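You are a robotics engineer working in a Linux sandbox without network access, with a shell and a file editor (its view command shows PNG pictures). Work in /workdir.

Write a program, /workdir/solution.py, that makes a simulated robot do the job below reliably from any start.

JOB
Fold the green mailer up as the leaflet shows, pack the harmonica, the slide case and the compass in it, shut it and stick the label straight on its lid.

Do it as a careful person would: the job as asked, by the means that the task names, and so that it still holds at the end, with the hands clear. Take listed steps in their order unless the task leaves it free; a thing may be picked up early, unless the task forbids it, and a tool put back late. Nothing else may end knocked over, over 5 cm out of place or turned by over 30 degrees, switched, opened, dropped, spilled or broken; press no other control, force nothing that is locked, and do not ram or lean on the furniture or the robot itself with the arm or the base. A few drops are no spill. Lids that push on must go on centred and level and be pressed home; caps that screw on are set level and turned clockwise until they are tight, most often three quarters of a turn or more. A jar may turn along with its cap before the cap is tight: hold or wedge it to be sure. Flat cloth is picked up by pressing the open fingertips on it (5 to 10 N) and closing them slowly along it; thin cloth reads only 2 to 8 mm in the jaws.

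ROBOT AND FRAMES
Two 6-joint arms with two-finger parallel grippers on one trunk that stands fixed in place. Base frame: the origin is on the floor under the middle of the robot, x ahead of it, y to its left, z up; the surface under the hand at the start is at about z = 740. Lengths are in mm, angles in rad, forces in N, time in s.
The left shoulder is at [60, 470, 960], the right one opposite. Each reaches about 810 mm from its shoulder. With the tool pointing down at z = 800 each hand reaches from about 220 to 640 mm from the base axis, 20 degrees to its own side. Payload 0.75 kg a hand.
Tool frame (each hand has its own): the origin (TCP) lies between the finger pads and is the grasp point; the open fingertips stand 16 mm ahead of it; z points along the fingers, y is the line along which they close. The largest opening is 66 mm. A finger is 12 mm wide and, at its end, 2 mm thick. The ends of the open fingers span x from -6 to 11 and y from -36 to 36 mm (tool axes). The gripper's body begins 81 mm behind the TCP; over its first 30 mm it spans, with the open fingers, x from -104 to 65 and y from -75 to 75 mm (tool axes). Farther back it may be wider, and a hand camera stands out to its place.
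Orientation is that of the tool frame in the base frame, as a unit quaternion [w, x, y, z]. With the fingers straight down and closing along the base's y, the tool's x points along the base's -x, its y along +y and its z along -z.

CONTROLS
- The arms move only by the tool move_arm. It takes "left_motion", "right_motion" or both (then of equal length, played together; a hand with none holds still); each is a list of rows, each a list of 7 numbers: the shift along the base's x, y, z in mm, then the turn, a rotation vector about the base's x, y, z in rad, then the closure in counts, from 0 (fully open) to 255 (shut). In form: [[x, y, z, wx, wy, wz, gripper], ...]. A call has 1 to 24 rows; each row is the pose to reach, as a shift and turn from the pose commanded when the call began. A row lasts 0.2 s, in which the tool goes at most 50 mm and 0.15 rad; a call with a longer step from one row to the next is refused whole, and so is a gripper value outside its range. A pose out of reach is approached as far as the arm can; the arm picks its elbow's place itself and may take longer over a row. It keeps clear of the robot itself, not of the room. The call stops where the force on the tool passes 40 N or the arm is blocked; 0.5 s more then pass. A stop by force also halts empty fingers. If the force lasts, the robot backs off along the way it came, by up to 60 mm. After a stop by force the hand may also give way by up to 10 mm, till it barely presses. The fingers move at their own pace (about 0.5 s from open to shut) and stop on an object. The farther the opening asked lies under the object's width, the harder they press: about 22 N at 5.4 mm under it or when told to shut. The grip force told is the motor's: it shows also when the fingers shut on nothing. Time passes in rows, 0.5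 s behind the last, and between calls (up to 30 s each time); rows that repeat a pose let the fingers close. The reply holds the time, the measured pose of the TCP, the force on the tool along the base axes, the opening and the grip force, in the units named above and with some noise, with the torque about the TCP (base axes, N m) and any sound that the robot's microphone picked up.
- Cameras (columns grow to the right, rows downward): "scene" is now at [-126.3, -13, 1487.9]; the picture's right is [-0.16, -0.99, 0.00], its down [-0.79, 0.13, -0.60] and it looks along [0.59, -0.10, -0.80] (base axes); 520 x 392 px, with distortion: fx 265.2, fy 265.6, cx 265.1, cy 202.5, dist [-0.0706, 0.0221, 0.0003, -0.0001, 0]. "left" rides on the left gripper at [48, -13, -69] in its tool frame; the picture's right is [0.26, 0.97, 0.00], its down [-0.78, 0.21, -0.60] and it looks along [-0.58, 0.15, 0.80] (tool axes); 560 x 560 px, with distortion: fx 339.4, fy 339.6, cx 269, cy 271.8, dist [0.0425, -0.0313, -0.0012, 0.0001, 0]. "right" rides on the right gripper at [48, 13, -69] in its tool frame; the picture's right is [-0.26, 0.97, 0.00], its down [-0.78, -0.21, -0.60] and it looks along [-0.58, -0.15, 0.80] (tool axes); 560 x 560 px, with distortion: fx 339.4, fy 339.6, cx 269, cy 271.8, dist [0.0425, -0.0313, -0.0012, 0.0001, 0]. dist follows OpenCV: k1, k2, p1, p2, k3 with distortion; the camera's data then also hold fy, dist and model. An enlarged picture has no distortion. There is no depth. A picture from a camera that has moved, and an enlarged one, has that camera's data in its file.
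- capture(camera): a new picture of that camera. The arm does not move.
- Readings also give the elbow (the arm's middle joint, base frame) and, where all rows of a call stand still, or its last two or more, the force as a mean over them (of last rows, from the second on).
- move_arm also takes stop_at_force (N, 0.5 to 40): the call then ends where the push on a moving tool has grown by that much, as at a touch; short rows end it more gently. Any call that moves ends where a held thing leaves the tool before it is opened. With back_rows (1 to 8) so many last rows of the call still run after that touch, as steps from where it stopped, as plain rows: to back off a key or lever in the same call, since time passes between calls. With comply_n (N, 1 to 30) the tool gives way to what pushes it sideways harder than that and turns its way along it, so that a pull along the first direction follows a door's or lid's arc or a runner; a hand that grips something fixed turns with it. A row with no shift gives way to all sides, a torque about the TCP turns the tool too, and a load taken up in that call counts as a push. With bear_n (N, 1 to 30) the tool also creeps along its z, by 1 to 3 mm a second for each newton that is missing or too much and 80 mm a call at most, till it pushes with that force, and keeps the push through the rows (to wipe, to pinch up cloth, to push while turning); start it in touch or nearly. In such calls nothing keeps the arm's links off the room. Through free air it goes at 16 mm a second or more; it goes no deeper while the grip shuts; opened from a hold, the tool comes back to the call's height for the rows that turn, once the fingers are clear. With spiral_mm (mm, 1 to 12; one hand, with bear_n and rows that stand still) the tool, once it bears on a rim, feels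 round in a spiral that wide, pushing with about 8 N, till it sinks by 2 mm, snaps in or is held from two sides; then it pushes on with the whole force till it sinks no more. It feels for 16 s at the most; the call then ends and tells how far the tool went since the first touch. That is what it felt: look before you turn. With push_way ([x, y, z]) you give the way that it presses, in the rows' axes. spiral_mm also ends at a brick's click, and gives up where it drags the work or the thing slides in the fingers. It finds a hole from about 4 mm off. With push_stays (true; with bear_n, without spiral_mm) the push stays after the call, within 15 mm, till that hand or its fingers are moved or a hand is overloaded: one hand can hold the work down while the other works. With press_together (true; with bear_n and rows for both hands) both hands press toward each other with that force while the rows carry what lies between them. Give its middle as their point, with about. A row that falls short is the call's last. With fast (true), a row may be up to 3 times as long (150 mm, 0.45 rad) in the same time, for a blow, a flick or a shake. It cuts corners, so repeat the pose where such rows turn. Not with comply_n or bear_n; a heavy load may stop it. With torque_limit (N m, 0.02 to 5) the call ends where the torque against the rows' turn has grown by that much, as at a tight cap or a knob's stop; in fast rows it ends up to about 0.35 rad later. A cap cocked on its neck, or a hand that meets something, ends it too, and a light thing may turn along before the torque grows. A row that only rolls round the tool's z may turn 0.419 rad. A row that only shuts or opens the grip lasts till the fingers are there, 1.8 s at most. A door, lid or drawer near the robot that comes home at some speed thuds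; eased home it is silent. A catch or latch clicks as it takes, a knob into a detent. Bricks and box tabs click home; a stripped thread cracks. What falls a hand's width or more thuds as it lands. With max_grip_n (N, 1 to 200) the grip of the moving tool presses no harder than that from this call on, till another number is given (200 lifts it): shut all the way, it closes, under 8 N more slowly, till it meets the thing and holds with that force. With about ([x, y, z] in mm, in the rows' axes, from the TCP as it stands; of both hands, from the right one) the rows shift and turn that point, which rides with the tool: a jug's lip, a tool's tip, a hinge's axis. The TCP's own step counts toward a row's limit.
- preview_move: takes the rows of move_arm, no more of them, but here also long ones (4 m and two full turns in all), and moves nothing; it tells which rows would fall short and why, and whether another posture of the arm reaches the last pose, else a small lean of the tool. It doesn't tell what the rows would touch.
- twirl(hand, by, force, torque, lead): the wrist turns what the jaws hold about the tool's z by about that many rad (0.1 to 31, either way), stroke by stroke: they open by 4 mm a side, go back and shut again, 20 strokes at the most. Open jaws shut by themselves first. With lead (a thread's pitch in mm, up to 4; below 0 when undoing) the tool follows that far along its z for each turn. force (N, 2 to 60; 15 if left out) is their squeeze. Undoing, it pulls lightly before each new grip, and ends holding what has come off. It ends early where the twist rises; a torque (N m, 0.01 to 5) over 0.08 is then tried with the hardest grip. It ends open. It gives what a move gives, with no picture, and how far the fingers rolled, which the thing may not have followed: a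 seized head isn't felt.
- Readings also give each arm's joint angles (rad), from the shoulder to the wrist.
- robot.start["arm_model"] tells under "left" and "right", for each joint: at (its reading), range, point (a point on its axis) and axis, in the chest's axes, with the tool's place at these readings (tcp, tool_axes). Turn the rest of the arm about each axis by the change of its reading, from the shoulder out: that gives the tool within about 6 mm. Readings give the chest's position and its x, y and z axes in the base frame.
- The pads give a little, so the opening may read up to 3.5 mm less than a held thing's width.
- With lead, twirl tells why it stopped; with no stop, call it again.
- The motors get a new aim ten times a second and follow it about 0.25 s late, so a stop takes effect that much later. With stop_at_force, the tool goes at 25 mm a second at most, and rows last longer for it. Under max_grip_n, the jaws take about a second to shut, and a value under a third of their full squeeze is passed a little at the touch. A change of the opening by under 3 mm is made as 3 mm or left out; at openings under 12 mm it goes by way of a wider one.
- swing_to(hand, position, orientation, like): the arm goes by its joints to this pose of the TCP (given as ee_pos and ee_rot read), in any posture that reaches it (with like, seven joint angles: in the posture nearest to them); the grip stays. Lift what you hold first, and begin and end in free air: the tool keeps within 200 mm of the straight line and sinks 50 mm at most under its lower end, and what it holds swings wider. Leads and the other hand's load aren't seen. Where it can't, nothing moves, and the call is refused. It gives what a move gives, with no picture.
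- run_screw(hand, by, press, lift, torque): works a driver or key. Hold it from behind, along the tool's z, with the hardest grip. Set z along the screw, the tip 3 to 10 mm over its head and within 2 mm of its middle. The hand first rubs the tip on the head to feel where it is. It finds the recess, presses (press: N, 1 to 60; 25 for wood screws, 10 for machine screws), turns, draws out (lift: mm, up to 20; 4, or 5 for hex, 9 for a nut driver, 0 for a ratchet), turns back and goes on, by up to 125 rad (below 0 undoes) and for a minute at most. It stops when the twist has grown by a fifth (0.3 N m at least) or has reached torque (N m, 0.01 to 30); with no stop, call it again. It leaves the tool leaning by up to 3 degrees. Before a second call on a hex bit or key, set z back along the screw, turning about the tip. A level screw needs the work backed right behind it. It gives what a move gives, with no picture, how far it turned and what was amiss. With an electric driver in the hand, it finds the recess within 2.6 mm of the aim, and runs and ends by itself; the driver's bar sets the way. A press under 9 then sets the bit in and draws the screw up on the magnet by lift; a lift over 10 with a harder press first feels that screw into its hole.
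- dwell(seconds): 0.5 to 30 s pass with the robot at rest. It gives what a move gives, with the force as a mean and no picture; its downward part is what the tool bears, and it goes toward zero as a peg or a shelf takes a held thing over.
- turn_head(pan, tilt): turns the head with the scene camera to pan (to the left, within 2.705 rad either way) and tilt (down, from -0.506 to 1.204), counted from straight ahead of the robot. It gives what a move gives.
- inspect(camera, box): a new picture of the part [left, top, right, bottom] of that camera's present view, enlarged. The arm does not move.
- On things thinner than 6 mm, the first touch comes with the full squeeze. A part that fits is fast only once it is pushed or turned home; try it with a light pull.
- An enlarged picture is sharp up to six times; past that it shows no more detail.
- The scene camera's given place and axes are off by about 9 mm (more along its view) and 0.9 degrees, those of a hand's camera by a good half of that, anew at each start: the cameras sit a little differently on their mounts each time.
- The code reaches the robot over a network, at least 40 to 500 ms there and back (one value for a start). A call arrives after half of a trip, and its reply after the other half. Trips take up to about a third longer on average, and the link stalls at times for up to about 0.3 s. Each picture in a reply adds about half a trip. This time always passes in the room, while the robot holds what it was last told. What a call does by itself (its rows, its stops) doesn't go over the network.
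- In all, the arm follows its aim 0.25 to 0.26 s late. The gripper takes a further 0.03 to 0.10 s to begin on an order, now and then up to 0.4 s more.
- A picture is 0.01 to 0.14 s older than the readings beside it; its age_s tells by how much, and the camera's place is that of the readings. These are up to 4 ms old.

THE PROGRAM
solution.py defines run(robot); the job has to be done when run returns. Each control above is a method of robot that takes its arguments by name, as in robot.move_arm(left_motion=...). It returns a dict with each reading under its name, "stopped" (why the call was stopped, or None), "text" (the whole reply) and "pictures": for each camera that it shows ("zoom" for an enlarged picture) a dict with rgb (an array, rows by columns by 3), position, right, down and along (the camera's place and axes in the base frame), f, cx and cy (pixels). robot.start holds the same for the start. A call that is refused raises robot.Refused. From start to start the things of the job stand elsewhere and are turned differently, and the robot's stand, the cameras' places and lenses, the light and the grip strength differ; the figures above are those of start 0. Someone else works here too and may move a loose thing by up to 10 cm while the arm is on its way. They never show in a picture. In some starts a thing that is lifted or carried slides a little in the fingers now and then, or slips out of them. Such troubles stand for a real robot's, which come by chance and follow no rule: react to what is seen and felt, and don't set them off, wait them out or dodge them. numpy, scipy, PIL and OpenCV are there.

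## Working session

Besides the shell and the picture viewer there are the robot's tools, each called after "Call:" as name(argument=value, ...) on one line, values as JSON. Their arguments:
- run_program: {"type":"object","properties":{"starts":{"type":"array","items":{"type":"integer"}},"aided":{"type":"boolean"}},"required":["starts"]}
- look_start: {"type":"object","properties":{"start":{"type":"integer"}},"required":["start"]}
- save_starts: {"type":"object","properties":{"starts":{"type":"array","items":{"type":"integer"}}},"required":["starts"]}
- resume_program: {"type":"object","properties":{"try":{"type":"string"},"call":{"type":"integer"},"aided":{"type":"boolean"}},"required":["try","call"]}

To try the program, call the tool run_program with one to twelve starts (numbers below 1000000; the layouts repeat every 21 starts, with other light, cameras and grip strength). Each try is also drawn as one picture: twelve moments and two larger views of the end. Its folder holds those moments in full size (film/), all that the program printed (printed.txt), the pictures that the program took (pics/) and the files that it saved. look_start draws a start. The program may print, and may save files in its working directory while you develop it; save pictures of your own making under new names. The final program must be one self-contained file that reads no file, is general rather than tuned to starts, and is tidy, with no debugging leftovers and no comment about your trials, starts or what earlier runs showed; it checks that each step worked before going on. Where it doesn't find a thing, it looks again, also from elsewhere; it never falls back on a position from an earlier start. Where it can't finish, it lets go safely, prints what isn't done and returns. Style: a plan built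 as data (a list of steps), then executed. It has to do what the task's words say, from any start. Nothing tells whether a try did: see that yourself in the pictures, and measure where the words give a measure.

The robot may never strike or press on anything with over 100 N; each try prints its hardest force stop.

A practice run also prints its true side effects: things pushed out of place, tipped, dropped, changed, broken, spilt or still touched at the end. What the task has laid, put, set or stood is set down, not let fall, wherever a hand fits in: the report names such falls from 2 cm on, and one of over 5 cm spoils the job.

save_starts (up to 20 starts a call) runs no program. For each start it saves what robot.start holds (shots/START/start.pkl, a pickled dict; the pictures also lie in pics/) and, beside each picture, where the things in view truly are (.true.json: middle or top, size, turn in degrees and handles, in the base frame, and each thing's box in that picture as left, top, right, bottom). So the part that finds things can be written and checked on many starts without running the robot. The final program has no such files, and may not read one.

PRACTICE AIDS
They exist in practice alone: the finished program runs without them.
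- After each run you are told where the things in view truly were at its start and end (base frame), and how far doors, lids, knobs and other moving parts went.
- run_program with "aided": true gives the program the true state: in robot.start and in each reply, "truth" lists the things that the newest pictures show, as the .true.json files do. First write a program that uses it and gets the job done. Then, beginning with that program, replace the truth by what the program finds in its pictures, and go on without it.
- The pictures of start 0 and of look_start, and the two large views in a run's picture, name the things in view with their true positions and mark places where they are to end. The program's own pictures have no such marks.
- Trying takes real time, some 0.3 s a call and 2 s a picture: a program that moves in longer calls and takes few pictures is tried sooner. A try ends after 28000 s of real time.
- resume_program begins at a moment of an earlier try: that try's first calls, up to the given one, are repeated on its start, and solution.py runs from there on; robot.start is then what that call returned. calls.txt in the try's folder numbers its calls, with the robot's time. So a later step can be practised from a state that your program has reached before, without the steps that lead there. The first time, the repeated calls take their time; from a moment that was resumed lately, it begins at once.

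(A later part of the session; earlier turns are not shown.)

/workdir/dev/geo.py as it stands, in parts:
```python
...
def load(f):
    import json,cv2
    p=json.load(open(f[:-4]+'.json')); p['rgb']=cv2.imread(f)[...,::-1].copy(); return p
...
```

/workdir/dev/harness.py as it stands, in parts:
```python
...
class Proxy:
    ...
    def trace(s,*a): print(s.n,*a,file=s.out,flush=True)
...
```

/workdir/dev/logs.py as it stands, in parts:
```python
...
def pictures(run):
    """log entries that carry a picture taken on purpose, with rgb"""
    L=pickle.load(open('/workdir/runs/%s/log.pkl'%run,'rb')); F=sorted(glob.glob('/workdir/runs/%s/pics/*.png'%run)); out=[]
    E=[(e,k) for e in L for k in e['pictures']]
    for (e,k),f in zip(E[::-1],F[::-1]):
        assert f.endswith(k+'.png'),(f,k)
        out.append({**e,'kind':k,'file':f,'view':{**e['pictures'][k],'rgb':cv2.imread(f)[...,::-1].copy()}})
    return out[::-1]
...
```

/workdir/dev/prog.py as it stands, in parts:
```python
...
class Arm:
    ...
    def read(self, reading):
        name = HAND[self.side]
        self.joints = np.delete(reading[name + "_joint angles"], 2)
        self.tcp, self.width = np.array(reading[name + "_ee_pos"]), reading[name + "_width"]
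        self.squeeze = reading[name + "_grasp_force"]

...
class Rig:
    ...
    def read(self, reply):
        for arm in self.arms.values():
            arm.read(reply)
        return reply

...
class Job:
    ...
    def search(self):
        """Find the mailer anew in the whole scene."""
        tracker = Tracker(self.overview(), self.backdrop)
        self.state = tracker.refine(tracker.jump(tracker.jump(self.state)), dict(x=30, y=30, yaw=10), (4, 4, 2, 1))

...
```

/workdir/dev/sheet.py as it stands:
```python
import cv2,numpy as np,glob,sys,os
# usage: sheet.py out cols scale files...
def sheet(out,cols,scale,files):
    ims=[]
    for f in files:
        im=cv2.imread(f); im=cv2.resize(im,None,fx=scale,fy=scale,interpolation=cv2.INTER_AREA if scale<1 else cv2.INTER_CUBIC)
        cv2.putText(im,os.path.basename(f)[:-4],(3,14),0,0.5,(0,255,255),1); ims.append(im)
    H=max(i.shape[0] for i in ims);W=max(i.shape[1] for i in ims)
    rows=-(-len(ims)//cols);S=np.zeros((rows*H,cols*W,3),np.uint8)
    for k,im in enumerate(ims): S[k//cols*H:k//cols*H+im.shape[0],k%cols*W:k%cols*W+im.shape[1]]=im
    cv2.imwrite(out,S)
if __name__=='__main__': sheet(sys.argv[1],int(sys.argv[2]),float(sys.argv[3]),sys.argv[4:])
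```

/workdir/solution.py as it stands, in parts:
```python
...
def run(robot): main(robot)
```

```bash
cd /workdir; cat > dev/rolls2.py <<'E'
import sys,re,pickle
for r in sys.argv[1:]:
    print(r); step=-1; seen=set()
    for l in open('/workdir/runs/%s/trace.txt'%r):
        m=re.search(r'SNAP (\d+)',l)
        if m: step=int(m[1])
        if step==7 and 'PEEK' in l:
            t=l.split()[2]
            if t in('on','up','50','level','32','shut') and t not in seen: seen.add(t); print('   ',l.strip())
E
python3 dev/rolls2.py 098_start0 098_start1 098_start2 098_start4 098_start5 098_start6 100_start1 100_start3 100_start8 100_start9 100_start10
```

```text
098_start0
    367 PEEK on ears F=87 lfe=83 B=92 lbe=92 x=395 y=-56 yaw=-90
    373 PEEK up lfe=82 rfe=90 ro=90 lbe=93 rt=10 ri=27 rbe=90 x=395 y=-56 yaw=-90
    375 PEEK 50 lfe=82 rfe=90 ro=90 lbe=93 rt=37 ri=40 rbe=90 x=395 y=-56 yaw=-90
    377 PEEK level lfe=83 rfe=89 ro=90 lbe=93 rt=79 ri=40 rbe=89 x=395 y=-56 yaw=-90
    382 PEEK 32 F=89 lfe=84 rfe=89 ro=90 lbe=92 rt=98 ri=54 rbe=89 x=395 y=-55 yaw=-90
    385 PEEK shut lfe=85 rfe=89 ro=90 lbe=93 rt=70 ri=109 rbe=89 x=394 y=-55 yaw=-90
098_start1
    312 PEEK on ears B=91 lbe=93 F=85 lfe=86 x=373 y=22 yaw=-90
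    317 PEEK up lbe=96 lfe=86 ro=90 ri=24 rt=11 rfe=90 rbe=90 rw=-2 x=372 y=23 yaw=-91
    319 PEEK 50 lbe=96 lfe=86 ro=90 ri=59 rt=22 rfe=90 rbe=90 rw=-2 x=372 y=24 yaw=-91
    321 PEEK level lbe=96 lfe=86 ro=90 ri=102 rt=21 rfe=90 rbe=90 rw=-2 x=372 y=24 yaw=-91
    323 PEEK 32 lbe=97 F=86 lfe=86 ro=89 ri=134 rt=17 rfe=89 rbe=89 x=372 y=24 yaw=-91
    329 PEEK shut lbe=94 lfe=86 ro=90 ri=122 rt=57 rfe=89 rbe=89 x=372 y=23 yaw=-91
098_start2
    342 PEEK on ears lfe=84 F=87 lbe=90 B=92 x=383 y=32 yaw=-90
    347 PEEK up lfe=85 lbe=91 ro=90 ri=19 rt=16 rbe=90 rfe=90 x=383 y=32 yaw=-91
    349 PEEK 50 lfe=85 lbe=91 ro=90 ri=24 rt=51 rbe=90 rfe=90 x=383 y=32 yaw=-91
    351 PEEK level lfe=85 lbe=91 ro=89 ri=23 rt=97 rbe=89 rfe=89 x=383 y=32 yaw=-91
    353 PEEK 32 lfe=85 lbe=92 ro=88 ri=55 rt=98 rbe=89 rfe=89 x=383 y=33 yaw=-91
    359 PEEK shut lfe=85 lbe=93 ro=89 ri=107 rt=72 rbe=89 rfe=89 x=383 y=34 yaw=-92
098_start4
    308 PEEK on ears B=91 F=87 lbe=92 lfe=83 x=406 y=16 yaw=-90
    314 PEEK up lbe=93 ro=90 rbe=90 lfe=83 ri=25 rfe=90 rt=11 x=406 y=16 yaw=-90
    316 PEEK 50 lbe=93 ro=90 rbe=90 lfe=83 ri=31 rfe=90 rt=46 x=406 y=16 yaw=-90
    318 PEEK level lbe=93 ro=90 rbe=90 lfe=83 ri=30 rfe=89 rt=87 x=406 y=16 yaw=-90
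    320 PEEK 32 F=88 lbe=94 ro=88 rbe=89 lfe=83 ri=54 rfe=89 rt=98 x=406 y=19 yaw=-90
    323 PEEK shut lbe=92 ro=89 rbe=89 lfe=83 ri=105 rfe=89 rt=74 x=405 y=21 yaw=-91
098_start5
    350 PEEK on ears F=88 lfe=85 B=90 lbe=94 x=383 y=-54 yaw=-89
    356 PEEK up lfe=86 rfe=90 ro=90 ri=25 rbe=90 lbe=95 rt=12 x=383 y=-54 yaw=-89
    358 PEEK 50 lfe=86 rfe=90 ro=90 ri=30 rbe=90 lbe=95 rt=45 x=383 y=-54 yaw=-89
    360 PEEK level lfe=86 rfe=90 ro=90 ri=29 rbe=90 lbe=95 rt=88 x=383 y=-54 yaw=-89
    362 PEEK 32 F=89 lfe=86 rfe=89 ro=88 ri=55 rbe=89 lbe=97 rt=97 x=383 y=-51 yaw=-90
    365 PEEK shut lfe=85 rfe=89 ro=90 ri=110 rbe=89 lbe=95 rt=69 x=382 y=-49 yaw=-90
098_start6
    287 PEEK on ears B=91 lbe=92 F=86 lfe=86 x=373 y=16 yaw=-84
    293 PEEK up rbe=90 ro=90 lbe=94 rt=23 ri=9 lfe=88 rfe=90 x=373 y=16 yaw=-84
    295 PEEK 50 rbe=90 ro=90 lbe=94 rt=60 ri=12 lfe=88 rfe=90 x=373 y=16 yaw=-84
    297 PEEK level rbe=90 ro=90 lbe=94 rt=99 ri=14 lfe=88 rfe=90 x=373 y=16 yaw=-84
    299 PEEK 32 rbe=89 ro=90 lbe=95 rt=99 ri=53 lfe=89 rfe=89 x=373 y=17 yaw=-84
    305 PEEK shut rbe=89 ro=89 lbe=89 rt=72 ri=107 lfe=88 rfe=89 x=372 y=18 yaw=-84
100_start1
    313 PEEK on ears B=92 lbe=97 F=86 lfe=86 x=386 y=18 yaw=-84
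    319 PEEK up lbe=107 lfe=87 ro=85 ri=23 rt=10 rfe=88 rbe=89 rw=-4 x=387 y=31 yaw=-84
    321 PEEK 50 lbe=106 lfe=87 ro=87 ri=55 rt=19 rfe=89 rbe=89 rw=-3 x=387 y=31 yaw=-84
    323 PEEK level lbe=106 lfe=87 ro=87 ri=115 rt=18 rfe=89 rbe=89 rw=-2 x=387 y=31 yaw=-84
    325 PEEK 32 B=91 lbe=106 lfe=86 ro=90 ri=135 rt=20 rfe=89 rbe=90 x=387 y=31 yaw=-84
    328 PEEK shut lbe=97 lfe=84 ro=90 ri=122 rt=57 rfe=89 rbe=89 x=387 y=22 yaw=-84
100_start3
    437 PEEK on ears F=86 lfe=85 B=91 lbe=92 x=354 y=-51 yaw=-89
    443 PEEK up ri=22 rt=9 ro=90 rfe=90 lfe=86 rbe=90 lbe=95 x=354 y=-51 yaw=-89
    445 PEEK 50 ri=34 rt=37 ro=90 rfe=90 lfe=87 rbe=90 lbe=95 x=354 y=-51 yaw=-89
    447 PEEK level ri=33 rt=80 ro=89 rfe=89 lfe=87 rbe=90 lbe=95 x=354 y=-51 yaw=-89
    449 PEEK 32 ri=51 rt=99 ro=90 rfe=90 F=87 lfe=87 rbe=90 lbe=96 x=354 y=-50 yaw=-89
    452 PEEK shut ri=94 rt=76 ro=89 rfe=89 lfe=87 rbe=89 lbe=96 x=354 y=-50 yaw=-90
100_start8
    327 PEEK on ears B=90 lbe=92 F=86 lfe=84 x=384 y=-42 yaw=-91
    333 PEEK up lbe=94 ri=23 rt=10 rbe=90 ro=90 rfe=90 lfe=85 x=384 y=-42 yaw=-91
    335 PEEK 50 lbe=94 ri=30 rt=42 rbe=90 ro=90 rfe=90 lfe=85 x=384 y=-42 yaw=-91
    337 PEEK level lbe=94 ri=28 rt=85 rbe=90 ro=90 rfe=90 lfe=85 x=384 y=-42 yaw=-91
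    339 PEEK 32 lbe=95 ri=51 rt=99 rbe=90 ro=90 rfe=90 lfe=85 x=384 y=-41 yaw=-91
    345 PEEK shut lbe=88 ri=107 rt=72 rbe=89 ro=89 rfe=89 lfe=85 x=384 y=-39 yaw=-91
100_start9
    309 PEEK on ears lbe=92 B=91 lfe=83 F=86 x=388 y=-42 yaw=-89
    315 PEEK up lbe=94 ri=12 lfe=84 rt=22 ro=90 rfe=90 rbe=90 x=388 y=-42 yaw=-89
    317 PEEK 50 lbe=94 ri=17 lfe=84 rt=54 ro=90 rfe=90 rbe=90 x=388 y=-42 yaw=-89
    319 PEEK level lbe=95 ri=15 lfe=84 rt=97 ro=90 rfe=90 rbe=90 x=388 y=-42 yaw=-89
    321 PEEK 32 lbe=97 ri=52 lfe=85 F=87 rt=98 ro=90 rfe=89 rbe=89 x=388 y=-40 yaw=-89
    327 PEEK shut lbe=92 ri=110 lfe=84 rt=69 ro=90 rfe=89 rbe=89 x=388 y=-37 yaw=-90
100_start10
    338 PEEK on ears F=90 B=87 lfe=83 lbe=92 x=382 y=-11 yaw=-90
    344 PEEK up lfe=83 lbe=93 ro=90 rfe=90 ri=18 rt=14 rbe=90 x=382 y=-11 yaw=-90
    346 PEEK 50 lfe=83 lbe=93 ro=90 rfe=90 ri=24 rt=48 rbe=90 x=382 y=-11 yaw=-90
    348 PEEK level lfe=83 lbe=93 ro=89 rfe=89 ri=45 rt=71 rbe=89 x=382 y=-11 yaw=-90
    350 PEEK 32 F=91 lfe=84 lbe=94 ro=89 rfe=89 ri=80 rt=73 rbe=89 x=383 y=-10 yaw=-90
    353 PEEK shut lfe=82 lbe=94 ro=90 rfe=89 ri=110 rt=69 rbe=89 x=383 y=-8 yaw=-91
```

```bash
cd /workdir; sed -n 255,300p runs/100_start7/trace.txt | cut -c1-220
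```

```text
361 END 6 raise the right side wall True 397,-57,-89.5 d[-0.3 -0.5  0.6] F=68/? B=60/? lfe=92/? lbe=91/? rfe=89/88 rbe=89/88 ro=59/59 rr=17/4+11
361 SNAP 7 lock the right side wall
362 inspect lock_side:1583>make_room:1250>look:996>zoom:978 
362 LOOK 397,-57,-89.5 d[-0.3 -0.5  0.6] F=68/? B=60/? lfe=92/? lbe=91/? rfe=89/88 rbe=89/88 ro=59/59 rr=17/4+11 
366 inspect lock_side:1587>stand_walls:1544>hover:1073>confirm:1067>look:996>zoom:978 
366 LOOK 397,-57,-89.6 d[-0.3 -0.5  0.5] F=69/67 B=60/62 lfe=92/92 lbe=91/90 rfe=89/? rbe=89/? ro=59/? rr=17/-1+-1 
367 648 lock_side:1587>stand_walls:1545  |l [-70   5  75] e[ 1.7  0.7 -0.7] f[-2 -3  3] w66/0 
368 651 lock_side:1587>stand_walls:1547  |l [-73   0  61] e[ 0.4 -2.9  1.3] f[ 3  1 14] w45/0 
369 inspect lock_side:1587>stand_walls:1547>zoom:978 
369 PEEK stroke F=76 rfe=88 B=72 lfe=89 lbe=90 x=394 y=-55 yaw=-90
370 654 lock_side:1587>stand_walls:1548  |l [-71   5  73] e[ 1.4  0.5 -2.5] f[-3 -3  1] w66/0 
371 657 lock_side:1587>stand_walls:1547  |l [-74   0  59] e[-0.4 -3.3 -0.8] f[ 1  0 12] w46/0 
372 inspect lock_side:1587>stand_walls:1547>zoom:978 
372 PEEK stroke F=85 B=80 lfe=87 lbe=91 x=394 y=-55 yaw=-90
373 660 lock_side:1587>stand_walls:1548  |l [-71   4  72] e[ 0.6 -0.7 -3.7] f[-4 -3  1] w66/0 
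374 inspect lock_side:1587>stand_walls:1550>look:996>zoom:978 
374 LOOK 397,-57,-89.7 d[-0.1 -0.4  0.4] F=85/84 B=78/79 lfe=92/87 lbe=91/90 rfe=89/? rbe=89/? ro=59/? rr=17/-1+-1 
375 661 lock_side:1587>stand_walls:1551  |l [-71  11  70] e[-0.5  1.3 -1.5] f[-3 -5  4] w66/0 
376 664 lock_side:1587>stand_walls:1552  |l [-73  -4  63] e[-2.7 -1.2 -0.3] f[4 6 0] w66/0 
377 inspect lock_side:1587>stand_walls:1552>zoom:978 
377 PEEK back F=84 B=92 lfe=87 lbe=89 x=393 y=-54 yaw=-89
378 667 lock_side:1587>stand_walls:1553  |l [-74   0  59] e[-1.1 -2.7 -1. ] f[-2 -3 14] w55/0 
379 inspect lock_side:1587>stand_walls:1555>look:996>zoom:978 
379 LOOK 396,-58,-89.4 d[ 0.6 -0.2 -0.3] F=88/88 B=91/92 lfe=92/86 lbe=91/91 rfe=89/? rbe=89/? ro=59/? rr=17/-1+-1 
380 inspect lock_side:1588>zoom:978 
380 PEEK on ears F=88 B=92 lfe=86 lbe=91 x=392 y=-56 yaw=-89
385 676 lock_side:1591  |r [109   0  88] e[-3.5  0.4  1.5] f[ 5 -4  3] w66/0 
386 inspect lock_side:1591>zoom:978 
386 PEEK up rfe=88 ro=85 rt=10 lfe=87 rbe=89 ri=19 lbe=104 rw=-5 x=396 y=-42 yaw=-91
387 678 lock_side:1592  |r [91  0 68] e[-1.6  0.5  1.3] f[ 3 -4  6] w66/0 
388 inspect lock_side:1592>zoom:978 
388 PEEK 50 rfe=89 ro=87 rt=20 lfe=87 rbe=89 ri=52 lbe=104 rw=-3 x=396 y=-42 yaw=-91
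389 680 lock_side:1593  |r [87  0 42] e[1.7 1.6 0.2] f[ 3 -3  5] w56/1 
390 inspect lock_side:1593>zoom:978 
390 PEEK level rfe=89 ro=88 rt=19 lfe=87 rbe=89 ri=111 lbe=105 rw=-2 x=396 y=-42 yaw=-91
391 682 lock_side:1594  |r [78 -2 20] e[-7.5  1.6  5.9] f[ 1 -4  6] w33/2 
392 inspect lock_side:1594>zoom:978 
392 PEEK 32 rfe=89 ro=90 rt=19 B=91 lfe=86 rbe=90 ri=136 lbe=104 x=396 y=-43 yaw=-90
393 683 lock_side:1595  |r [81 -2 19] e[-7.   0.9  3.8] f[-10   5  -1] w24/2 
394 686 lock_side:1596  |r [90 -3 18] e[-4.2  0.1  1.3] f[-8  4 -3] w9/25 
395 inspect lock_side:1596>zoom:978 
395 PEEK shut rfe=89 ro=90 rt=56 lfe=83 rbe=89 ri=122 lbe=96 x=394 y=-51 yaw=-90
396 687 lock_side:1599  |r [90 -3 18] e[-5.   0.2  1.2] f[-10   6  12] w9/26 
397 inspect lock_side:1599>zoom:978 
397 PEEK 5 rfe=89 ro=90 rt=58 lfe=83 rbe=89 ri=120 lbe=96 x=394 y=-51 yaw=-90
398 689 lock_side:1599  |r [91 -3 17] e[-4.1 -0.   1.4] f[ 0 -2  8] w8/23 
```

```bash
cd /workdir; cat dev/gap.py; cat dev/logs.py; ls runs/100_start7/pics | tail -80 | head -60 | tr '\n' ' '; sed -n 1,3p runs/100_start7/calls.txt; grep -n "^38[0-9]" runs/100_start7/calls.txt | cut -c1-200
```

```text
import sys; sys.path.insert(0,'/workdir/dev')
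import numpy as np, build, model as M
P=build.module(); np.set_printoptions(precision=1,suppress=True,linewidth=200)
def parts(side,aim,box=M.BOX):
    aim=aim.mirrored(side); return M.hand(P.HAND[side],aim.tip,aim.axes,aim.width or 0,box)[0]
def gap(aims,folds=None,box=M.BOX,skip=(),n=3):
    ps={s:parts(s,a,box) for s,a in aims.items()}; out={}
    for s in ps: out.update(M.gaps(ps[s],(ps[-s] if s==1 and -s in ps else [])+(M.card(folds) if folds is not None else []),box,skip))
    return M.worst(out,n)+' free '+' '.join('%d'%max(P.freedom(s,[a.based(box,s)],b) for b in (False,True)) for s,a in aims.items())
import sys,glob,pickle,cv2,os; sys.path.insert(0,'/workdir/dev')
import numpy as np, build
P=build.module(); np.set_printoptions(precision=1,suppress=True,linewidth=200)
def pictures(run):
    """log entries that carry a picture taken on purpose, with rgb"""
    L=pickle.load(open('/workdir/runs/%s/log.pkl'%run,'rb')); F=sorted(glob.glob('/workdir/runs/%s/pics/*.png'%run)); out=[]
    E=[(e,k) for e in L for k in e['pictures']]
    for (e,k),f in zip(E[::-1],F[::-1]):
        assert f.endswith(k+'.png'),(f,k)
        out.append({**e,'kind':k,'file':f,'view':{**e['pictures'][k],'rgb':cv2.imread(f)[...,::-1].copy()}})
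    return out[::-1]
def fixed(e):
    c=e['kw']['camera']
    if c=='scene': return P.nudged(e['view'],e['scene_error'])
    s=-1 if c=='left' else 1
    return P.hand_view(s,e['joints'][s],e['view'],e['errors'][s])
464_zoom.json 464_zoom.png 465_zoom.json 465_zoom.png 466_zoom.json 466_zoom.png 470_zoom.json 470_zoom.png 473_zoom.json 473_zoom.png 476_zoom.json 476_zoom.png 478_zoom.json 478_zoom.png 481_zoom.json 481_zoom.png 484_zoom.json 484_zoom.png 485_zoom.json 485_zoom.png 491_zoom.json 491_zoom.png 493_zoom.json 493_zoom.png 495_zoom.json 495_zoom.png 497_zoom.json 497_zoom.png 503_zoom.json 503_zoom.png 505_zoom.json 505_zoom.png 507_zoom.json 507_zoom.png 509_zoom.json 509_zoom.png 511_zoom.json 511_zoom.png 524_zoom.json 524_zoom.png 525_zoom.json 525_zoom.png 526_zoom.json 526_zoom.png 530_zoom.json 530_zoom.png 533_zoom.json 533_zoom.png 536_zoom.json 536_zoom.png 538_zoom.json 538_zoom.png 541_zoom.json 541_zoom.png 543_zoom.json 543_zoom.png 544_zoom.json 544_zoom.png 550_zoom.json 550_zoom.png 1 0.8 s swing_to
2 1.5 s swing_to
3 2.6 s swing_to
380:380 667.5 s inspect
381:381 668.8 s swing_to
382:382 670.1 s swing_to
383:383 671.4 s swing_to
384:384 672.7 s swing_to
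385:385 676.4 s move_arm
386:386 676.5 s inspect
387:387 678.1 s move_arm
388:388 678.1 s inspect
389:389 679.7 s move_arm
```

```bash
cd /workdir; python3 - <<'E'
import sys; sys.path.insert(0,'dev')
from logs import *
import subprocess
fs=[]
for r,ns in (('100_start7',(380,386,388)),('098_start1',(312,317,319))):
    d={e['n']:e for e in pictures(r)}
    fs+=[d[n]['file'] for n in ns]
print(fs)
subprocess.run(['python3','dev/sheet.py','pics/a.png','3','0.8',*fs])
E
```

```text
['/workdir/runs/100_start7/pics/428_zoom.png', '/workdir/runs/100_start7/pics/434_zoom.png', '/workdir/runs/100_start7/pics/436_zoom.png', '/workdir/runs/098_start1/pics/355_zoom.png', '/workdir/runs/098_start1/pics/361_zoom.png', '/workdir/runs/098_start1/pics/363_zoom.png']
```

View /workdir/pics/a.png

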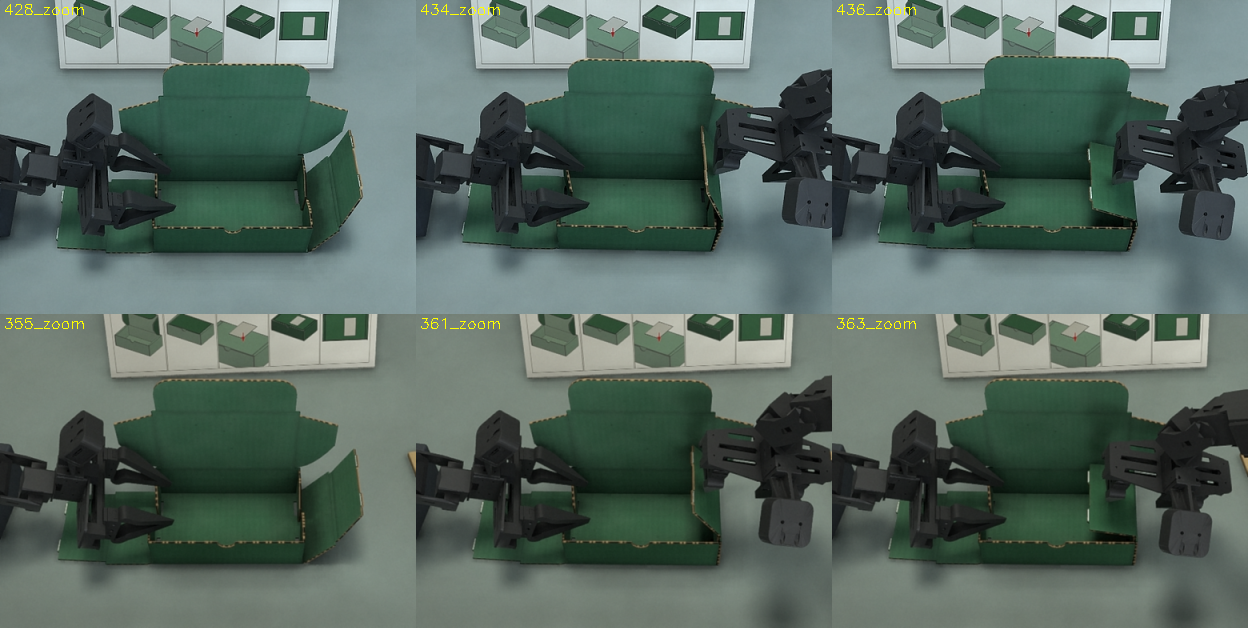

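```bash
cd /workdir; python3 - <<'E'
import pickle,re
for r in '098_start0 098_start1 098_start2 098_start4 098_start5 098_start6 100_start1 100_start3 100_start7 100_start8 100_start9 100_start10'.split():
    L={e['n']:e for e in pickle.load(open('runs/%s/log.pkl'%r,'rb'))}
    lines=open('runs/%s/trace.txt'%r).read().split('\n')
    for i,l in enumerate(lines):
        if 'PEEK on ears' in l:
            n=int(l.split()[0]); e=L[n]; T=e['T']; s=e['state']
            mv=[x for x in lines[i-6:i] if '|l' in x][-1].split('|')[1]
            bk=[x for x in lines[i-9:i] if 'PEEK back' in x][-1]
            print(r,n,'F %.1f/%.1f B %.1f/%.1f L %s'%(s['front'],T['front wall']['now'],s['back'],T['back wall']['now'],T['lid']['now']),mv,re.findall(r'[FB]=\d+',bk))
E
```

```text
098_start0 367 F 87.3/87.3 B 90.6/92.0 L -0.5 l [-72  -1  61] e[ 0.7 -2.7  0.6] f[-3 -5 14] w56/0  ['F=84', 'B=92']
098_start1 312 F 86.2/85.7 B 89.9/91.8 L -0.4 l [-73  -2  58] e[-0.4 -3.9 -2.1] f[-5 -7 14] w58/0  ['B=92', 'F=84']
098_start1 371 F 87.1/87.5 B 90.3/92.4 L -0.5 l [-73  -2  58] e[-0.9 -4.  -2.4] f[-1 -4 12] w55/0  ['B=92', 'F=84']
098_start1 411 F 85.2/85.1 B 89.9/92.1 L -0.7 l [-73  -3  57] e[-0.8 -5.3 -2.5] f[-3 -7 13] w58/0  ['B=92', 'F=84']
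098_start2 342 F 87.8/87.7 B 90.9/92.4 L -0.5 l [-74  -3  55] e[-1.1 -4.8 -4.7] f[-1 -5 11] w55/0  ['F=84', 'B=92']
098_start4 308 F 88.0/87.6 B 89.0/91.0 L -0.6 l [-73  -1  58] e[ 0.  -3.5 -1.7] f[-2 -5 14] w55/0  ['B=92', 'F=84']
098_start5 350 F 87.9/88.3 B 89.1/90.8 L -0.6 l [-73  -1  59] e[-0.1 -2.9 -1. ] f[-2 -3 13] w56/0  ['F=84', 'B=92']
098_start6 287 F 86.8/86.9 B 89.9/91.7 L -0.6 l [-74  -2  59] e[-1.4 -3.8 -1.4] f[-3 -4 12] w55/0  ['B=92', 'F=84']
098_start6 344 F 88.5/88.9 B 89.7/91.3 L -0.4 l [-74   0  58] e[-1.6 -1.9 -1.9] f[-5 -4 11] w55/0  ['B=91', 'F=88']
098_start6 385 F 88.8/89.3 B 89.9/91.3 L -0.2 l [-74  -2  58] e[-1.1 -4.1 -1.8] f[-4 -6 14] w58/0  ['B=91', 'F=89']
100_start1 313 F 86.8/86.5 B 90.4/92.4 L -0.4 l [-73  -1  58] e[-0.4 -3.5 -2.2] f[-2 -3 11] w55/0  ['B=92', 'F=83']
100_start1 370 F 85.0/85.4 B 90.2/91.9 L -0.5 l [-74  -2  58] e[-1.5 -4.3 -2.2] f[-4 -6 13] w58/0  ['B=92', 'F=85']
100_start1 427 F 85.4/85.8 B 90.6/92.4 L -0.5 l [-74  -1  58] e[-1.  -3.3 -2.4] f[-3 -4 12] w55/0  ['B=92', 'F=85']
100_start3 437 F 87.0/86.8 B 90.3/91.7 L -0.7 l [-74  -2  58] e[-1.1 -4.3 -1.6] f[-5 -5 13] w56/0  ['F=84', 'B=92']
100_start7 380 F 87.9/88.1 B 91.1/92.4 L -0.5 l [-74   0  59] e[-1.1 -2.7 -1. ] f[-2 -3 14] w55/0  ['F=84', 'B=92']
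100_start7 435 F 84.2/84.8 B 91.0/92.2 L -0.6 l [-73  -1  59] e[-0.6 -3.5 -0.8] f[-4 -4 14] w55/0  ['F=84', 'B=92']
100_start7 493 F 85.6/85.1 B 86.9/91.9 L -5.9 l [-73  -1  59] e[-0.2 -3.6 -0.9] f[-4 -6 16] w55/0  ['F=84', 'B=92']
100_start8 327 F 86.7/86.5 B 88.8/90.2 L -0.8 l [-72  -1  59] e[ 0.7 -3.  -0.6] f[-5 -6 15] w58/0  ['B=92', 'F=84']
100_start9 309 F 86.6/86.2 B 90.0/91.6 L -0.8 l [-73  -1  58] e[-0.8 -2.9 -1.8] f[-4 -5 14] w55/0  ['B=92', 'F=84']
100_start10 338 F 90.1/90.6 B 85.8/87.4 L -0.7 l [-72  -4  57] e[ 0.6 -5.9 -2.8] f[-2 -5 13] w56/0  ['F=83', 'B=92']
100_start10 394 F 85.4/85.5 B 90.0/91.5 L -0.6 l [-73  -1  58] e[-0.8 -3.4 -2. ] f[-3 -8 15] w55/0  ['F=83', 'B=92']
100_start10 450 F 85.6/86.9 B 90.4/92.2 L -0.7 l [-73  -2  58] e[-0.1 -4.3 -1.9] f[-3 -5 14] w58/0  ['F=83', 'B=92']
```

```bash
cd /workdir; cat runs/100_start3/printed.txt; grep -n "SNAP\|END\|LOOK" runs/100_start3/trace.txt | awk '/SNAP 6 /,/SNAP 7 /' | cut -c1-200; awk '/SNAP 6 /,/SNAP 7 /' runs/100_start3/trace.txt | grep "|[lr]" | head -40 | cut -c1-170
```

```text
Trouble while trying to raise the right side wall: the side wall's edge did not come up
Trouble while trying to raise the right side wall: the side wall's edge did not come up
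Trouble while trying to shut the lid: the lid does not stay shut
Trouble while trying to shut the lid: the mailer was moved
Trouble while trying to shut the lid: the mailer was moved
FAILED 16 shut the lid @739 463,-104,-91.2 d[-2.   0.8 -0.5] F=55/? B=88/? L=50/47 T=58/58 lfe=90/? lbe=90/? lo=90/? lr=180/-1+-1 lw=92/? rfe=91/89 rbe=91/89 ro=90/89 rr=180/87+91 rw=92/91
186:274 SNAP 6 raise the right side wall
188:275 LOOK 376,-98,-89.8 d[ 0.7 -0.5 -0.1] F=76/75 B=67/? lfe=91/? lbe=90/? rfe=87/86 rbe=91/90 
190:282 LOOK 377,-98,-89.7 d[ 1.  -0.3 -0. ] F=76/? B=67/? lfe=91/91 lbe=90/89 lr=0/0+-1 rfe=87/86 rbe=91/90 rr=0/0+-1 
194:285 LOOK 377,-98,-89.6 d[ 0.4 -0.1  0. ] F=76/? B=67/? lfe=91/91 lbe=90/89 rfe=87/86 rbe=91/90 
198:294 LOOK 367,-62,-90.3 d[-0.2 -0.3  0.4] F=76/? B=68/? lfe=91/? lbe=90/? lr=0/-1+0 rfe=87/86 rbe=91/90 
200:298 LOOK 367,-62,-90.3 d[-0.5 -0.2  0.4] F=76/75 B=68/69 lfe=91/91 lbe=90/89 rfe=87/86 rbe=91/90 
204:301 LOOK 368,-62,-90.3 d[0.  0.4 0.3] F=76/75 B=68/69 lfe=91/91 lbe=90/89 rfe=87/86 rbe=91/90 
213:311 LOOK 367,-61,-90.1 d[-0.2 -0.1  0.6] F=76/75 B=68/69 lfe=91/91 lbe=90/89 lr=0/0+-1 rfe=87/86 rbe=91/? 
222:320 LOOK 367,-60,-90.0 d[ 0.6  0.2 -0.3] F=76/75 B=68/69 lfe=91/91 lbe=90/89 lr=0/0+-1 rfe=87/86 rbe=91/? 
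231:329 LOOK 367,-59,-89.9 d[ 0.5  0.4 -0.3] F=76/75 B=68/69 lfe=91/91 lbe=90/89 lr=0/0+-1 rfe=87/86 rbe=91/? 
237:338 LOOK 366,-55,-90.0 d[ 0.1 -0.7 -0.3] F=76/? B=68/? lfe=91/? lbe=90/? rfe=87/86 rbe=91/89 
239:339 LOOK 366,-55,-90.0 d[ 0.  -0.6 -0.3] F=76/? B=68/? lfe=91/? lbe=90/? rfe=87/86 rbe=91/89 
241:343 LOOK 366,-55,-90.0 d[ 0.1 -0.4 -0.3] F=76/75 B=68/69 lfe=91/91 lbe=90/89 rfe=87/86 rbe=91/89 
245:346 LOOK 366,-55,-90.0 d[ 0.5 -0.1 -0.3] F=76/75 B=68/69 lfe=91/91 lbe=90/89 rfe=87/86 rbe=91/89 
254:356 LOOK 366,-54,-89.7 d[0.3 0.  0. ] F=76/75 B=67/69 lfe=91/91 lbe=90/89 lr=0/0+-1 rfe=87/86 rbe=91/? 
263:365 LOOK 366,-54,-89.6 d[ 0.3 -0.6  0.1] F=76/75 B=67/69 lfe=91/91 lbe=90/89 lr=0/0+-1 rfe=87/86 rbe=91/? 
272:374 LOOK 366,-53,-89.6 d[ 0.1 -0.   0.1] F=76/75 B=68/69 lfe=91/91 lbe=90/89 lr=0/0+-1 rfe=87/86 rbe=91/? rr=1/-1+1 
278:383 LOOK 365,-51,-89.6 d[-0.1 -0.3  0.1] F=76/? B=68/? lfe=91/? lbe=90/? rfe=87/86 rbe=91/89 rr=1/-1+1 
280:384 LOOK 365,-51,-89.6 d[-0.1 -0.3  0.1] F=76/? B=67/? lfe=91/? lbe=90/? rfe=87/86 rbe=91/89 rr=1/-1+1 
282:388 LOOK 365,-51,-89.5 d[-0.1 -0.2  0.1] F=76/75 B=68/69 lfe=91/91 lbe=90/89 rfe=87/86 rbe=91/89 
286:391 LOOK 365,-51,-89.6 d[ 0.2 -0.5  0.1] F=76/75 B=68/69 lfe=91/91 lbe=90/89 rfe=87/86 rbe=91/89 
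295:401 LOOK 364,-50,-89.6 d[0.8 0.3 0.1] F=76/75 B=68/69 lfe=91/91 lbe=90/89 lr=0/0+-1 rfe=87/86 rbe=91/? rr=11/0+11 
309:417 LOOK 363,-49,-89.5 d[-0.3 -0.1  0.2] F=68/? B=60/? lfe=91/? lbe=90/? rfe=87/86 rbe=91/90 ro=59/59 rr=15/1+13 
310:417 END 6 raise the right side wall True 363,-49,-89.5 d[-0.3 -0.1  0.2] F=68/? B=60/? lfe=91/? lbe=90/? rfe=87/86 rbe=91/90 ro=59/59 rr=15/1+13
311:417 SNAP 7 lock the right side wall
283 614 raise_side:1515>make_room:1262>slide_mailer:1229>press_on:1168  |l [-125  -20    7] e[-0.5 -2.1 -1.8] f[3 0 2] w0/18 |r [125 -19  10] e[-0.1 -0.8  1.2] f[-1  0  2
284 616 raise_side:1515>make_room:1262>slide_mailer:1229>press_on:1169  |l [-125  -20    3] e[-0.2 -1.6  0. ] f[ 5  3 20] w0/18 |r [126 -20   2] e[ 1.3 -2.  -1.2] f[-1  0
286 620 raise_side:1515>make_room:1262>slide_mailer:1237  |l [-166  -30    3] e[-2.4 -0.6  0. ] f[10  5  7] w0/18 |r [ 88 -31   2] e[ 2.  -0.7 -1. ] f[10 -4 14] w0/18 
287 623 raise_side:1515>make_room:1262>slide_mailer:1241>lift_off:1175  |l [-124  -18   92] e[ 0.5 -0.4 -0.8] f[-2 -2 -4] w0/18 |r [125 -18  90] e[ 0.4  0.3 -2.6] f[ 0 -1
299 641 raise_side:1519>press_on:1168  |l [-34  -3  10] e[-0.4 -0.8 -1.4] f[3 1 2] w0/18 
300 644 raise_side:1519>press_on:1169  |l [-35  -2   4] e[-0.8  0.1 -0.7] f[12  7 25] w0/18 
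304 649 raise_side:1523>pry:1282  |r [196   0  13] e[ 0.3 -0.1  0.6] f[0 2 2] w66/0 
305 651 raise_side:1523>pry:1283  |r [197  -2   5] e[ 1.  -1.8 -1.5] f[ 1 -1  8] w66/0 
306 653 raise_side:1523>pry:1284  |r [186  -1   6] e[-1.9 -1.1 -0.4] f[14 -6  6] w66/0 
307 658 raise_side:1523>pry:1285  |r [166  -5  44] e[-8.1 -4.6 -1.5] f[ 1 -2 -5] w66/0 
308 662 raise_side:1523>pry:1286>wait:380  |l [-36  -3   4] e[-1.5 -0.4 -0.7] f[ 8  5 23] w0/18 |r [165  -3  46] e[-9.3 -3.1  0.2] f[ 0  0 -4] w66/0 
309 664 raise_side:1523>pry:1287  |r [200  -1  26] e[ 0.5 -0.7 -1.3] f[-3  5 -3] w66/0 
310 665 raise_side:1524  |r [211  -1  56] e[ 0.3 -1.  -2.7] f[-3  5 -4] w66/0 
313 669 raise_side:1523>pry:1282  |r [196  -2  14] e[-0.1 -1.6  2.1] f[-1  2  2] w66/0 
314 671 raise_side:1523>pry:1283  |r [197  -3   4] e[ 1.  -2.8 -1.6] f[-2  0  7] w65/0 
315 672 raise_side:1523>pry:1284  |r [185  -2   6] e[-3.  -1.6 -0.5] f[17 -6  4] w66/0 
316 677 raise_side:1523>pry:1285  |r [163  -6  47] e[-7.1 -5.5 -2.9] f[ 1 -2 -5] w66/0 
317 681 raise_side:1523>pry:1286>wait:380  |l [-37  -3   4] e[-2.7 -1.  -0.7] f[ 3  2 24] w0/18 |r [162  -4  49] e[-8.2 -4.3 -1.5] f[-1  0 -4] w66/0 
318 683 raise_side:1523>pry:1287  |r [198  -1  29] e[-0.1 -1.2 -0.8] f[-4  5 -3] w66/0 
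319 684 raise_side:1524  |r [211  -1  56] e[ 0.9 -1.2 -2.5] f[-4  5 -3] w66/0 
322 688 raise_side:1523>pry:1282  |r [196  -1  14] e[ 0.3 -0.7  1.4] f[-1  1  3] w66/0 
323 690 raise_side:1523>pry:1283  |r [197  -2   4] e[ 1.2 -2.3 -1.6] f[-1  3  9] w66/0 
324 692 raise_side:1523>pry:1284  |r [186  -2   5] e[-2.4 -1.6 -0.7] f[18 -6  5] w66/0 
325 696 raise_side:1523>pry:1285  |r [161  -5  49] e[-6.  -5.4 -4. ] f[ 2 -1 -4] w66/0 
326 700 raise_side:1523>pry:1286>wait:380  |l [-36  -3   4] e[-3.6 -1.2 -0.7] f[ 1  2 25] w0/18 |r [160  -4  51] e[-7.1 -4.  -2.3] f[ 1  0 -4] w66/0 
327 702 raise_side:1523>pry:1287  |r [198   0  31] e[ 0.  -0.4 -0.9] f[-4  6 -2] w66/0 
328 704 raise_side:1524  |r [211  -2  56] e[ 0.5 -1.6 -2.6] f[-3  6 -3] w66/0 
330 706 let_go:1917  |r [213  -2  56] e[ 1.5 -2.1 -2.3] f[-3  5 -4] w66/0 
331 709 let_go:1918  |r [224   0 165] e[ 0.4 -0.1 -1.9] f[ 0 -1 -5] w66/0 
332 712 let_go:1917  |l [-28  -1  10] e[3.1 0.6 5.3] f[-4 -1 -3] w20/0 
333 714 let_go:1918  |l [-38 -23 112] e[ 0.7 -0.5  0.4] f[-2 -1 -4] w20/0 
344 731 raise_side:1519>press_on:1168  |l [-35  -3   9] e[-1.4 -1.1 -2.3] f[3 1 3] w0/19 
345 734 raise_side:1519>press_on:1169  |l [-36  -2   4] e[-2.1 -0.4 -0.6] f[ 2  2 24] w0/18 
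349 739 raise_side:1523>pry:1282  |r [196   0  14] e[-0.2 -0.1  2.3] f[-1  1  2] w66/0 
350 741 raise_side:1523>pry:1283  |r [197  -2   5] e[ 0.8 -1.7 -1.5] f[-1  1  7] w65/0 
351 743 raise_side:1523>pry:1284  |r [186  -1   6] e[-2.1 -1.2 -0.2] f[14 -6  5] w66/0 
352 747 raise_side:1523>pry:1285  |r [167  -4  44] e[-7.6 -4.3 -1.8] f[ 1 -2 -4] w66/0 
353 751 raise_side:1523>pry:1286>wait:380  |l [-38  -3   4] e[-3.2 -0.6 -0.8] f[ 1  1 24] w0/18 |r [166  -3  45] e[-8.7 -3.2 -0.1] f[ 0  1 -4] w66/0 
354 753 raise_side:1523>pry:1287  |r [199  -1  26] e[-0.4 -0.7 -1.1] f[-4  5 -4] w66/0 
355 755 raise_side:1524  |r [210  -1  56] e[-0.2 -1.3 -2.1] f[-3  5 -3] w66/0 
```

```bash
cd /workdir; awk '/SNAP 15 /,/SNAP end/' runs/100_start3/trace.txt | grep -v "inspect\|capture" | head -70 | cut -c1-230
```

```text
718 SNAP 15 fold the tuck flap
722 LOOK 399,-111,-87.8 d[ 2.   0.3 -0.1] F=90/? B=89/? lfe=90/? lbe=90/? lo=90/? lr=180/-1+-1 lw=92/? rfe=91/89 rbe=91/89 ro=90/89 rr=180/87+91 rw=92/91 
725 LOOK 399,-111,-87.8 d[ 2.1  0.3 -0.1] F=89/? B=89/89 lfe=90/? lbe=90/? lo=90/? lr=180/78+-1 lw=92/91 rfe=91/? rbe=91/89 ro=90/89 rr=180/87+91 rw=92/91 
726 1466 fold_flap:1757  |r [  2  56 183] e[ 1.8 -0.1 -1.1] f[-1  2  4] w40/0 
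727 1467 fold_flap:1758>settle:472  |r [ -1  58 184] e[-0.8  1.2 -0.9] f[ 3 -5  0] w40/0 
728 1470 fold_flap:1759  |r [ -1  58 184] e[-1.3  1.3 -0.8] f[ 3 -7  0] w2/23 
729 1476 fold_flap:1761  |r [ -1  40 176] e[-1.3 -1.6  9.7] f[-4  1 10] w2/23 
730 1479 fold_flap:1761  |r [ -1  40 164] e[-0.8 -1.9 -1.8] f[ 3 -5  8] w2/23 
731 1496 fold_flap:1762>wait:380  |l [-547 -100  260] e[-1.9 -2.8 -0.4] f[2 0 0] w0/17 |r [ -1  41 164] e[-0.8 -0.4 -2.2] f[ 0 -2  7] w2/23 
732 1499 fold_flap:1763  |r [  0  42 174] e[ 0.2 -0.3 -1.1] f[ 1 -2 -2] w2/24 
733 1501 fold_flap:1764  |r [  0  42 173] e[-0.2 -0.1 -1.5] f[ 0 -1 -5] w24/0 
734 1503 fold_flap:1765  |r [ 34 -15 194] e[ 1.2  0.2 -4.1] f[-5  5 -4] w24/0 
739 LOOK 404,-113,-88.9 d[ 1.3  0.2 -0.2] F=90/? B=90/? T=57/58 lfe=90/? lbe=90/? lo=90/? lr=180/-1+-1 lw=92/? rfe=91/89 rbe=91/89 ro=90/89 rr=180/87+91 rw=92/91 
739 END 15 fold the tuck flap True 404,-113,-88.9 d[ 1.3  0.2 -0.2] F=90/? B=90/? T=57/58 lfe=90/? lbe=90/? lo=90/? lr=180/-1+-1 lw=92/? rfe=91/89 rbe=91/89 ro=90/89 rr=180/87+91 rw=92/91
739 SNAP 16 shut the lid
740 LOOK 404,-113,-88.9 d[ 1.   0.2 -0.2] F=90/? B=90/? T=57/58 lfe=90/? lbe=90/? lo=90/? lr=180/-1+-1 lw=92/? rfe=91/89 rbe=91/89 ro=90/89 rr=180/87+91 rw=92/91 
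743 LOOK 405,-113,-88.9 d[ 2.6  0.2 -0.2] F=88/90 B=90/90 T=57/58 lfe=90/? lbe=90/89 lo=90/? lr=180/78+100 lw=92/91 rfe=91/? rbe=91/? ro=90/? rr=180/87+-1 rw=92/91 
744 1518 shut_lid:1787>tuck_flap:1776  |r [  0  37 213] e[-0.1  0.5 -0.6] f[-2  1  3] w38/0 
745 1521 shut_lid:1787>tuck_flap:1778  |r [  1  28 167] e[ 0.7  8.1 19.8] f[-3  5 34] w41/0 
746 PEEK down rt=87 F=90 lt=78 B=89 lbe=89 li=100 lw=91 L=3 rw=91 T=92 x=395 y=-115 yaw=-89
747 1523 shut_lid:1787>tuck_flap:1779  |r [  0  25 167] e[ 0.3  6.3 22.5] f[-3  3 28] w33/1 
748 PEEK grip rt=87 F=90 lt=78 B=89 lbe=89 li=100 lw=91 L=7 rw=91 T=89 x=395 y=-115 yaw=-89
749 1529 shut_lid:1787>tuck_flap:1780  |r [  3 -36  75] e[ 3.  -2.8 -5.1] f[-2  0  3] w33/0 
750 PEEK 68 rt=87 rfe=89 F=90 lfe=89 lt=78 li=100 lw=91 L=70 rw=91 T=69 x=428 y=-115 yaw=-89
751 1532 shut_lid:1787>tuck_flap:1781  |r [  1 -51  70] e[ 0.9 -2.4 -4. ] f[ 1 -1 -2] w56/0 
752 1536 shut_lid:1790  |r [  5 -70  44] e[  5.2  -6.1 -11.6] f[-2  0  3] w66/0 
753 PEEK shut ri=91 rt=87 ro=89 rfe=89 F=90 lfe=89 lw=91 L=78 rw=91 T=66 x=437 y=-114 yaw=-89
754 1552 shut_lid:1791>wait:380  |l [-547 -117  260] e[-1.9 -2.8 -0.4] f[-1  0 -1] w0/16 |r [  8 -72  40] e[  7.8  -8.8 -15.7] f[ 0 -1  2] w66/0 
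755 1555 shut_lid:1792  |r [ -1 -64 124] e[-0.7 -0.7 -1.9] f[ 1 -1 -4] w66/0 
757 LOOK 419,-108,-90.6 d[-29.4   3.4   0.1] F=59/? B=85/? L=38/47 T=90/58 lfe=90/? lbe=90/? lo=90/? lr=180/-1+-1 lw=92/? rfe=91/89 rbe=91/89 ro=90/89 rr=180/87+91 rw=92/91 
758 LOOK 428,-109,-90.6 d[-20.6   1.9   0.1] F=57/? B=83/? L=43/47 T=7/58 lfe=90/? lbe=90/? lo=90/? lr=180/-1+-1 lw=92/? rfe=91/89 rbe=91/89 ro=90/89 rr=180/87+91 rw=92/91 
759 LOOK 433,-110,-91.9 d[-16.    1.4  -1.2] F=60/? B=84/? L=43/47 T=7/58 lfe=90/? lbe=90/? lo=90/? lr=180/-1+-1 lw=92/? rfe=91/89 rbe=91/89 ro=90/89 rr=180/87+91 rw=92/91 
763 LOOK 449,-102,-91.8 d[-4.3  1.3 -0.2] F=58/90 B=82/? L=43/56 T=7/58 lfe=90/? lbe=90/? lo=90/? lr=180/-1+-1 lw=92/91 rfe=91/89 rbe=91/89 ro=90/89 rr=180/87+91 rw=92/91 
764 1568 let_go:1917  |r [ 33 -74 110] e[ 0.5 -0.5 -0.7] f[-1  2  2] w66/0 
765 1571 let_go:1918  |r [ 32 -85 218] e[-0.7  0.2 -1.6] f[ 1  0 -4] w66/0 
767 LOOK 449,-102,-91.9 d[-4.7  0.9 -0.2] F=57/? B=85/? L=53/47 T=56/58 lfe=90/? lbe=90/? lo=90/? lr=180/-1+-1 lw=92/? rfe=91/89 rbe=91/89 ro=90/89 rr=180/87+91 rw=92/91 
768 LOOK 448,-102,-92.0 d[-5.2  0.9 -0.3] F=56/? B=85/? L=53/47 T=56/58 lfe=90/? lbe=90/? lo=90/? lr=180/-1+-1 lw=92/? rfe=91/89 rbe=91/89 ro=90/89 rr=180/87+91 rw=92/91 
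771 LOOK 462,-103,-91.8 d[-1.7  1.1 -1.2] F=55/90 B=86/? L=53/56 T=56/58 lfe=90/? lbe=90/? lo=90/? lr=180/78+-1 lw=92/91 rfe=91/89 rbe=91/? ro=90/89 rr=180/87+91 rw=92/91 
772 1581 let_go:1917  |r [ 23 -71 111] e[-0.9 -1.2  0.3] f[-3  2  3] w66/0 
773 1584 let_go:1918  |r [ 23 -82 218] e[-0.2 -0.1 -1.6] f[ 1  0 -4] w66/0 
775 LOOK 463,-104,-91.2 d[-2.   0.8 -0.5] F=55/? B=88/? L=50/47 T=58/58 lfe=90/? lbe=90/? lo=90/? lr=180/-1+-1 lw=92/? rfe=91/89 rbe=91/89 ro=90/89 rr=180/87+91 rw=92/91 
775 END 16 shut the lid False 463,-104,-91.2 d[-2.   0.8 -0.5] F=55/? B=88/? L=50/47 T=58/58 lfe=90/? lbe=90/? lo=90/? lr=180/-1+-1 lw=92/? rfe=91/89 rbe=91/89 ro=90/89 rr=180/87+91 rw=92/91
775 SNAP end
```

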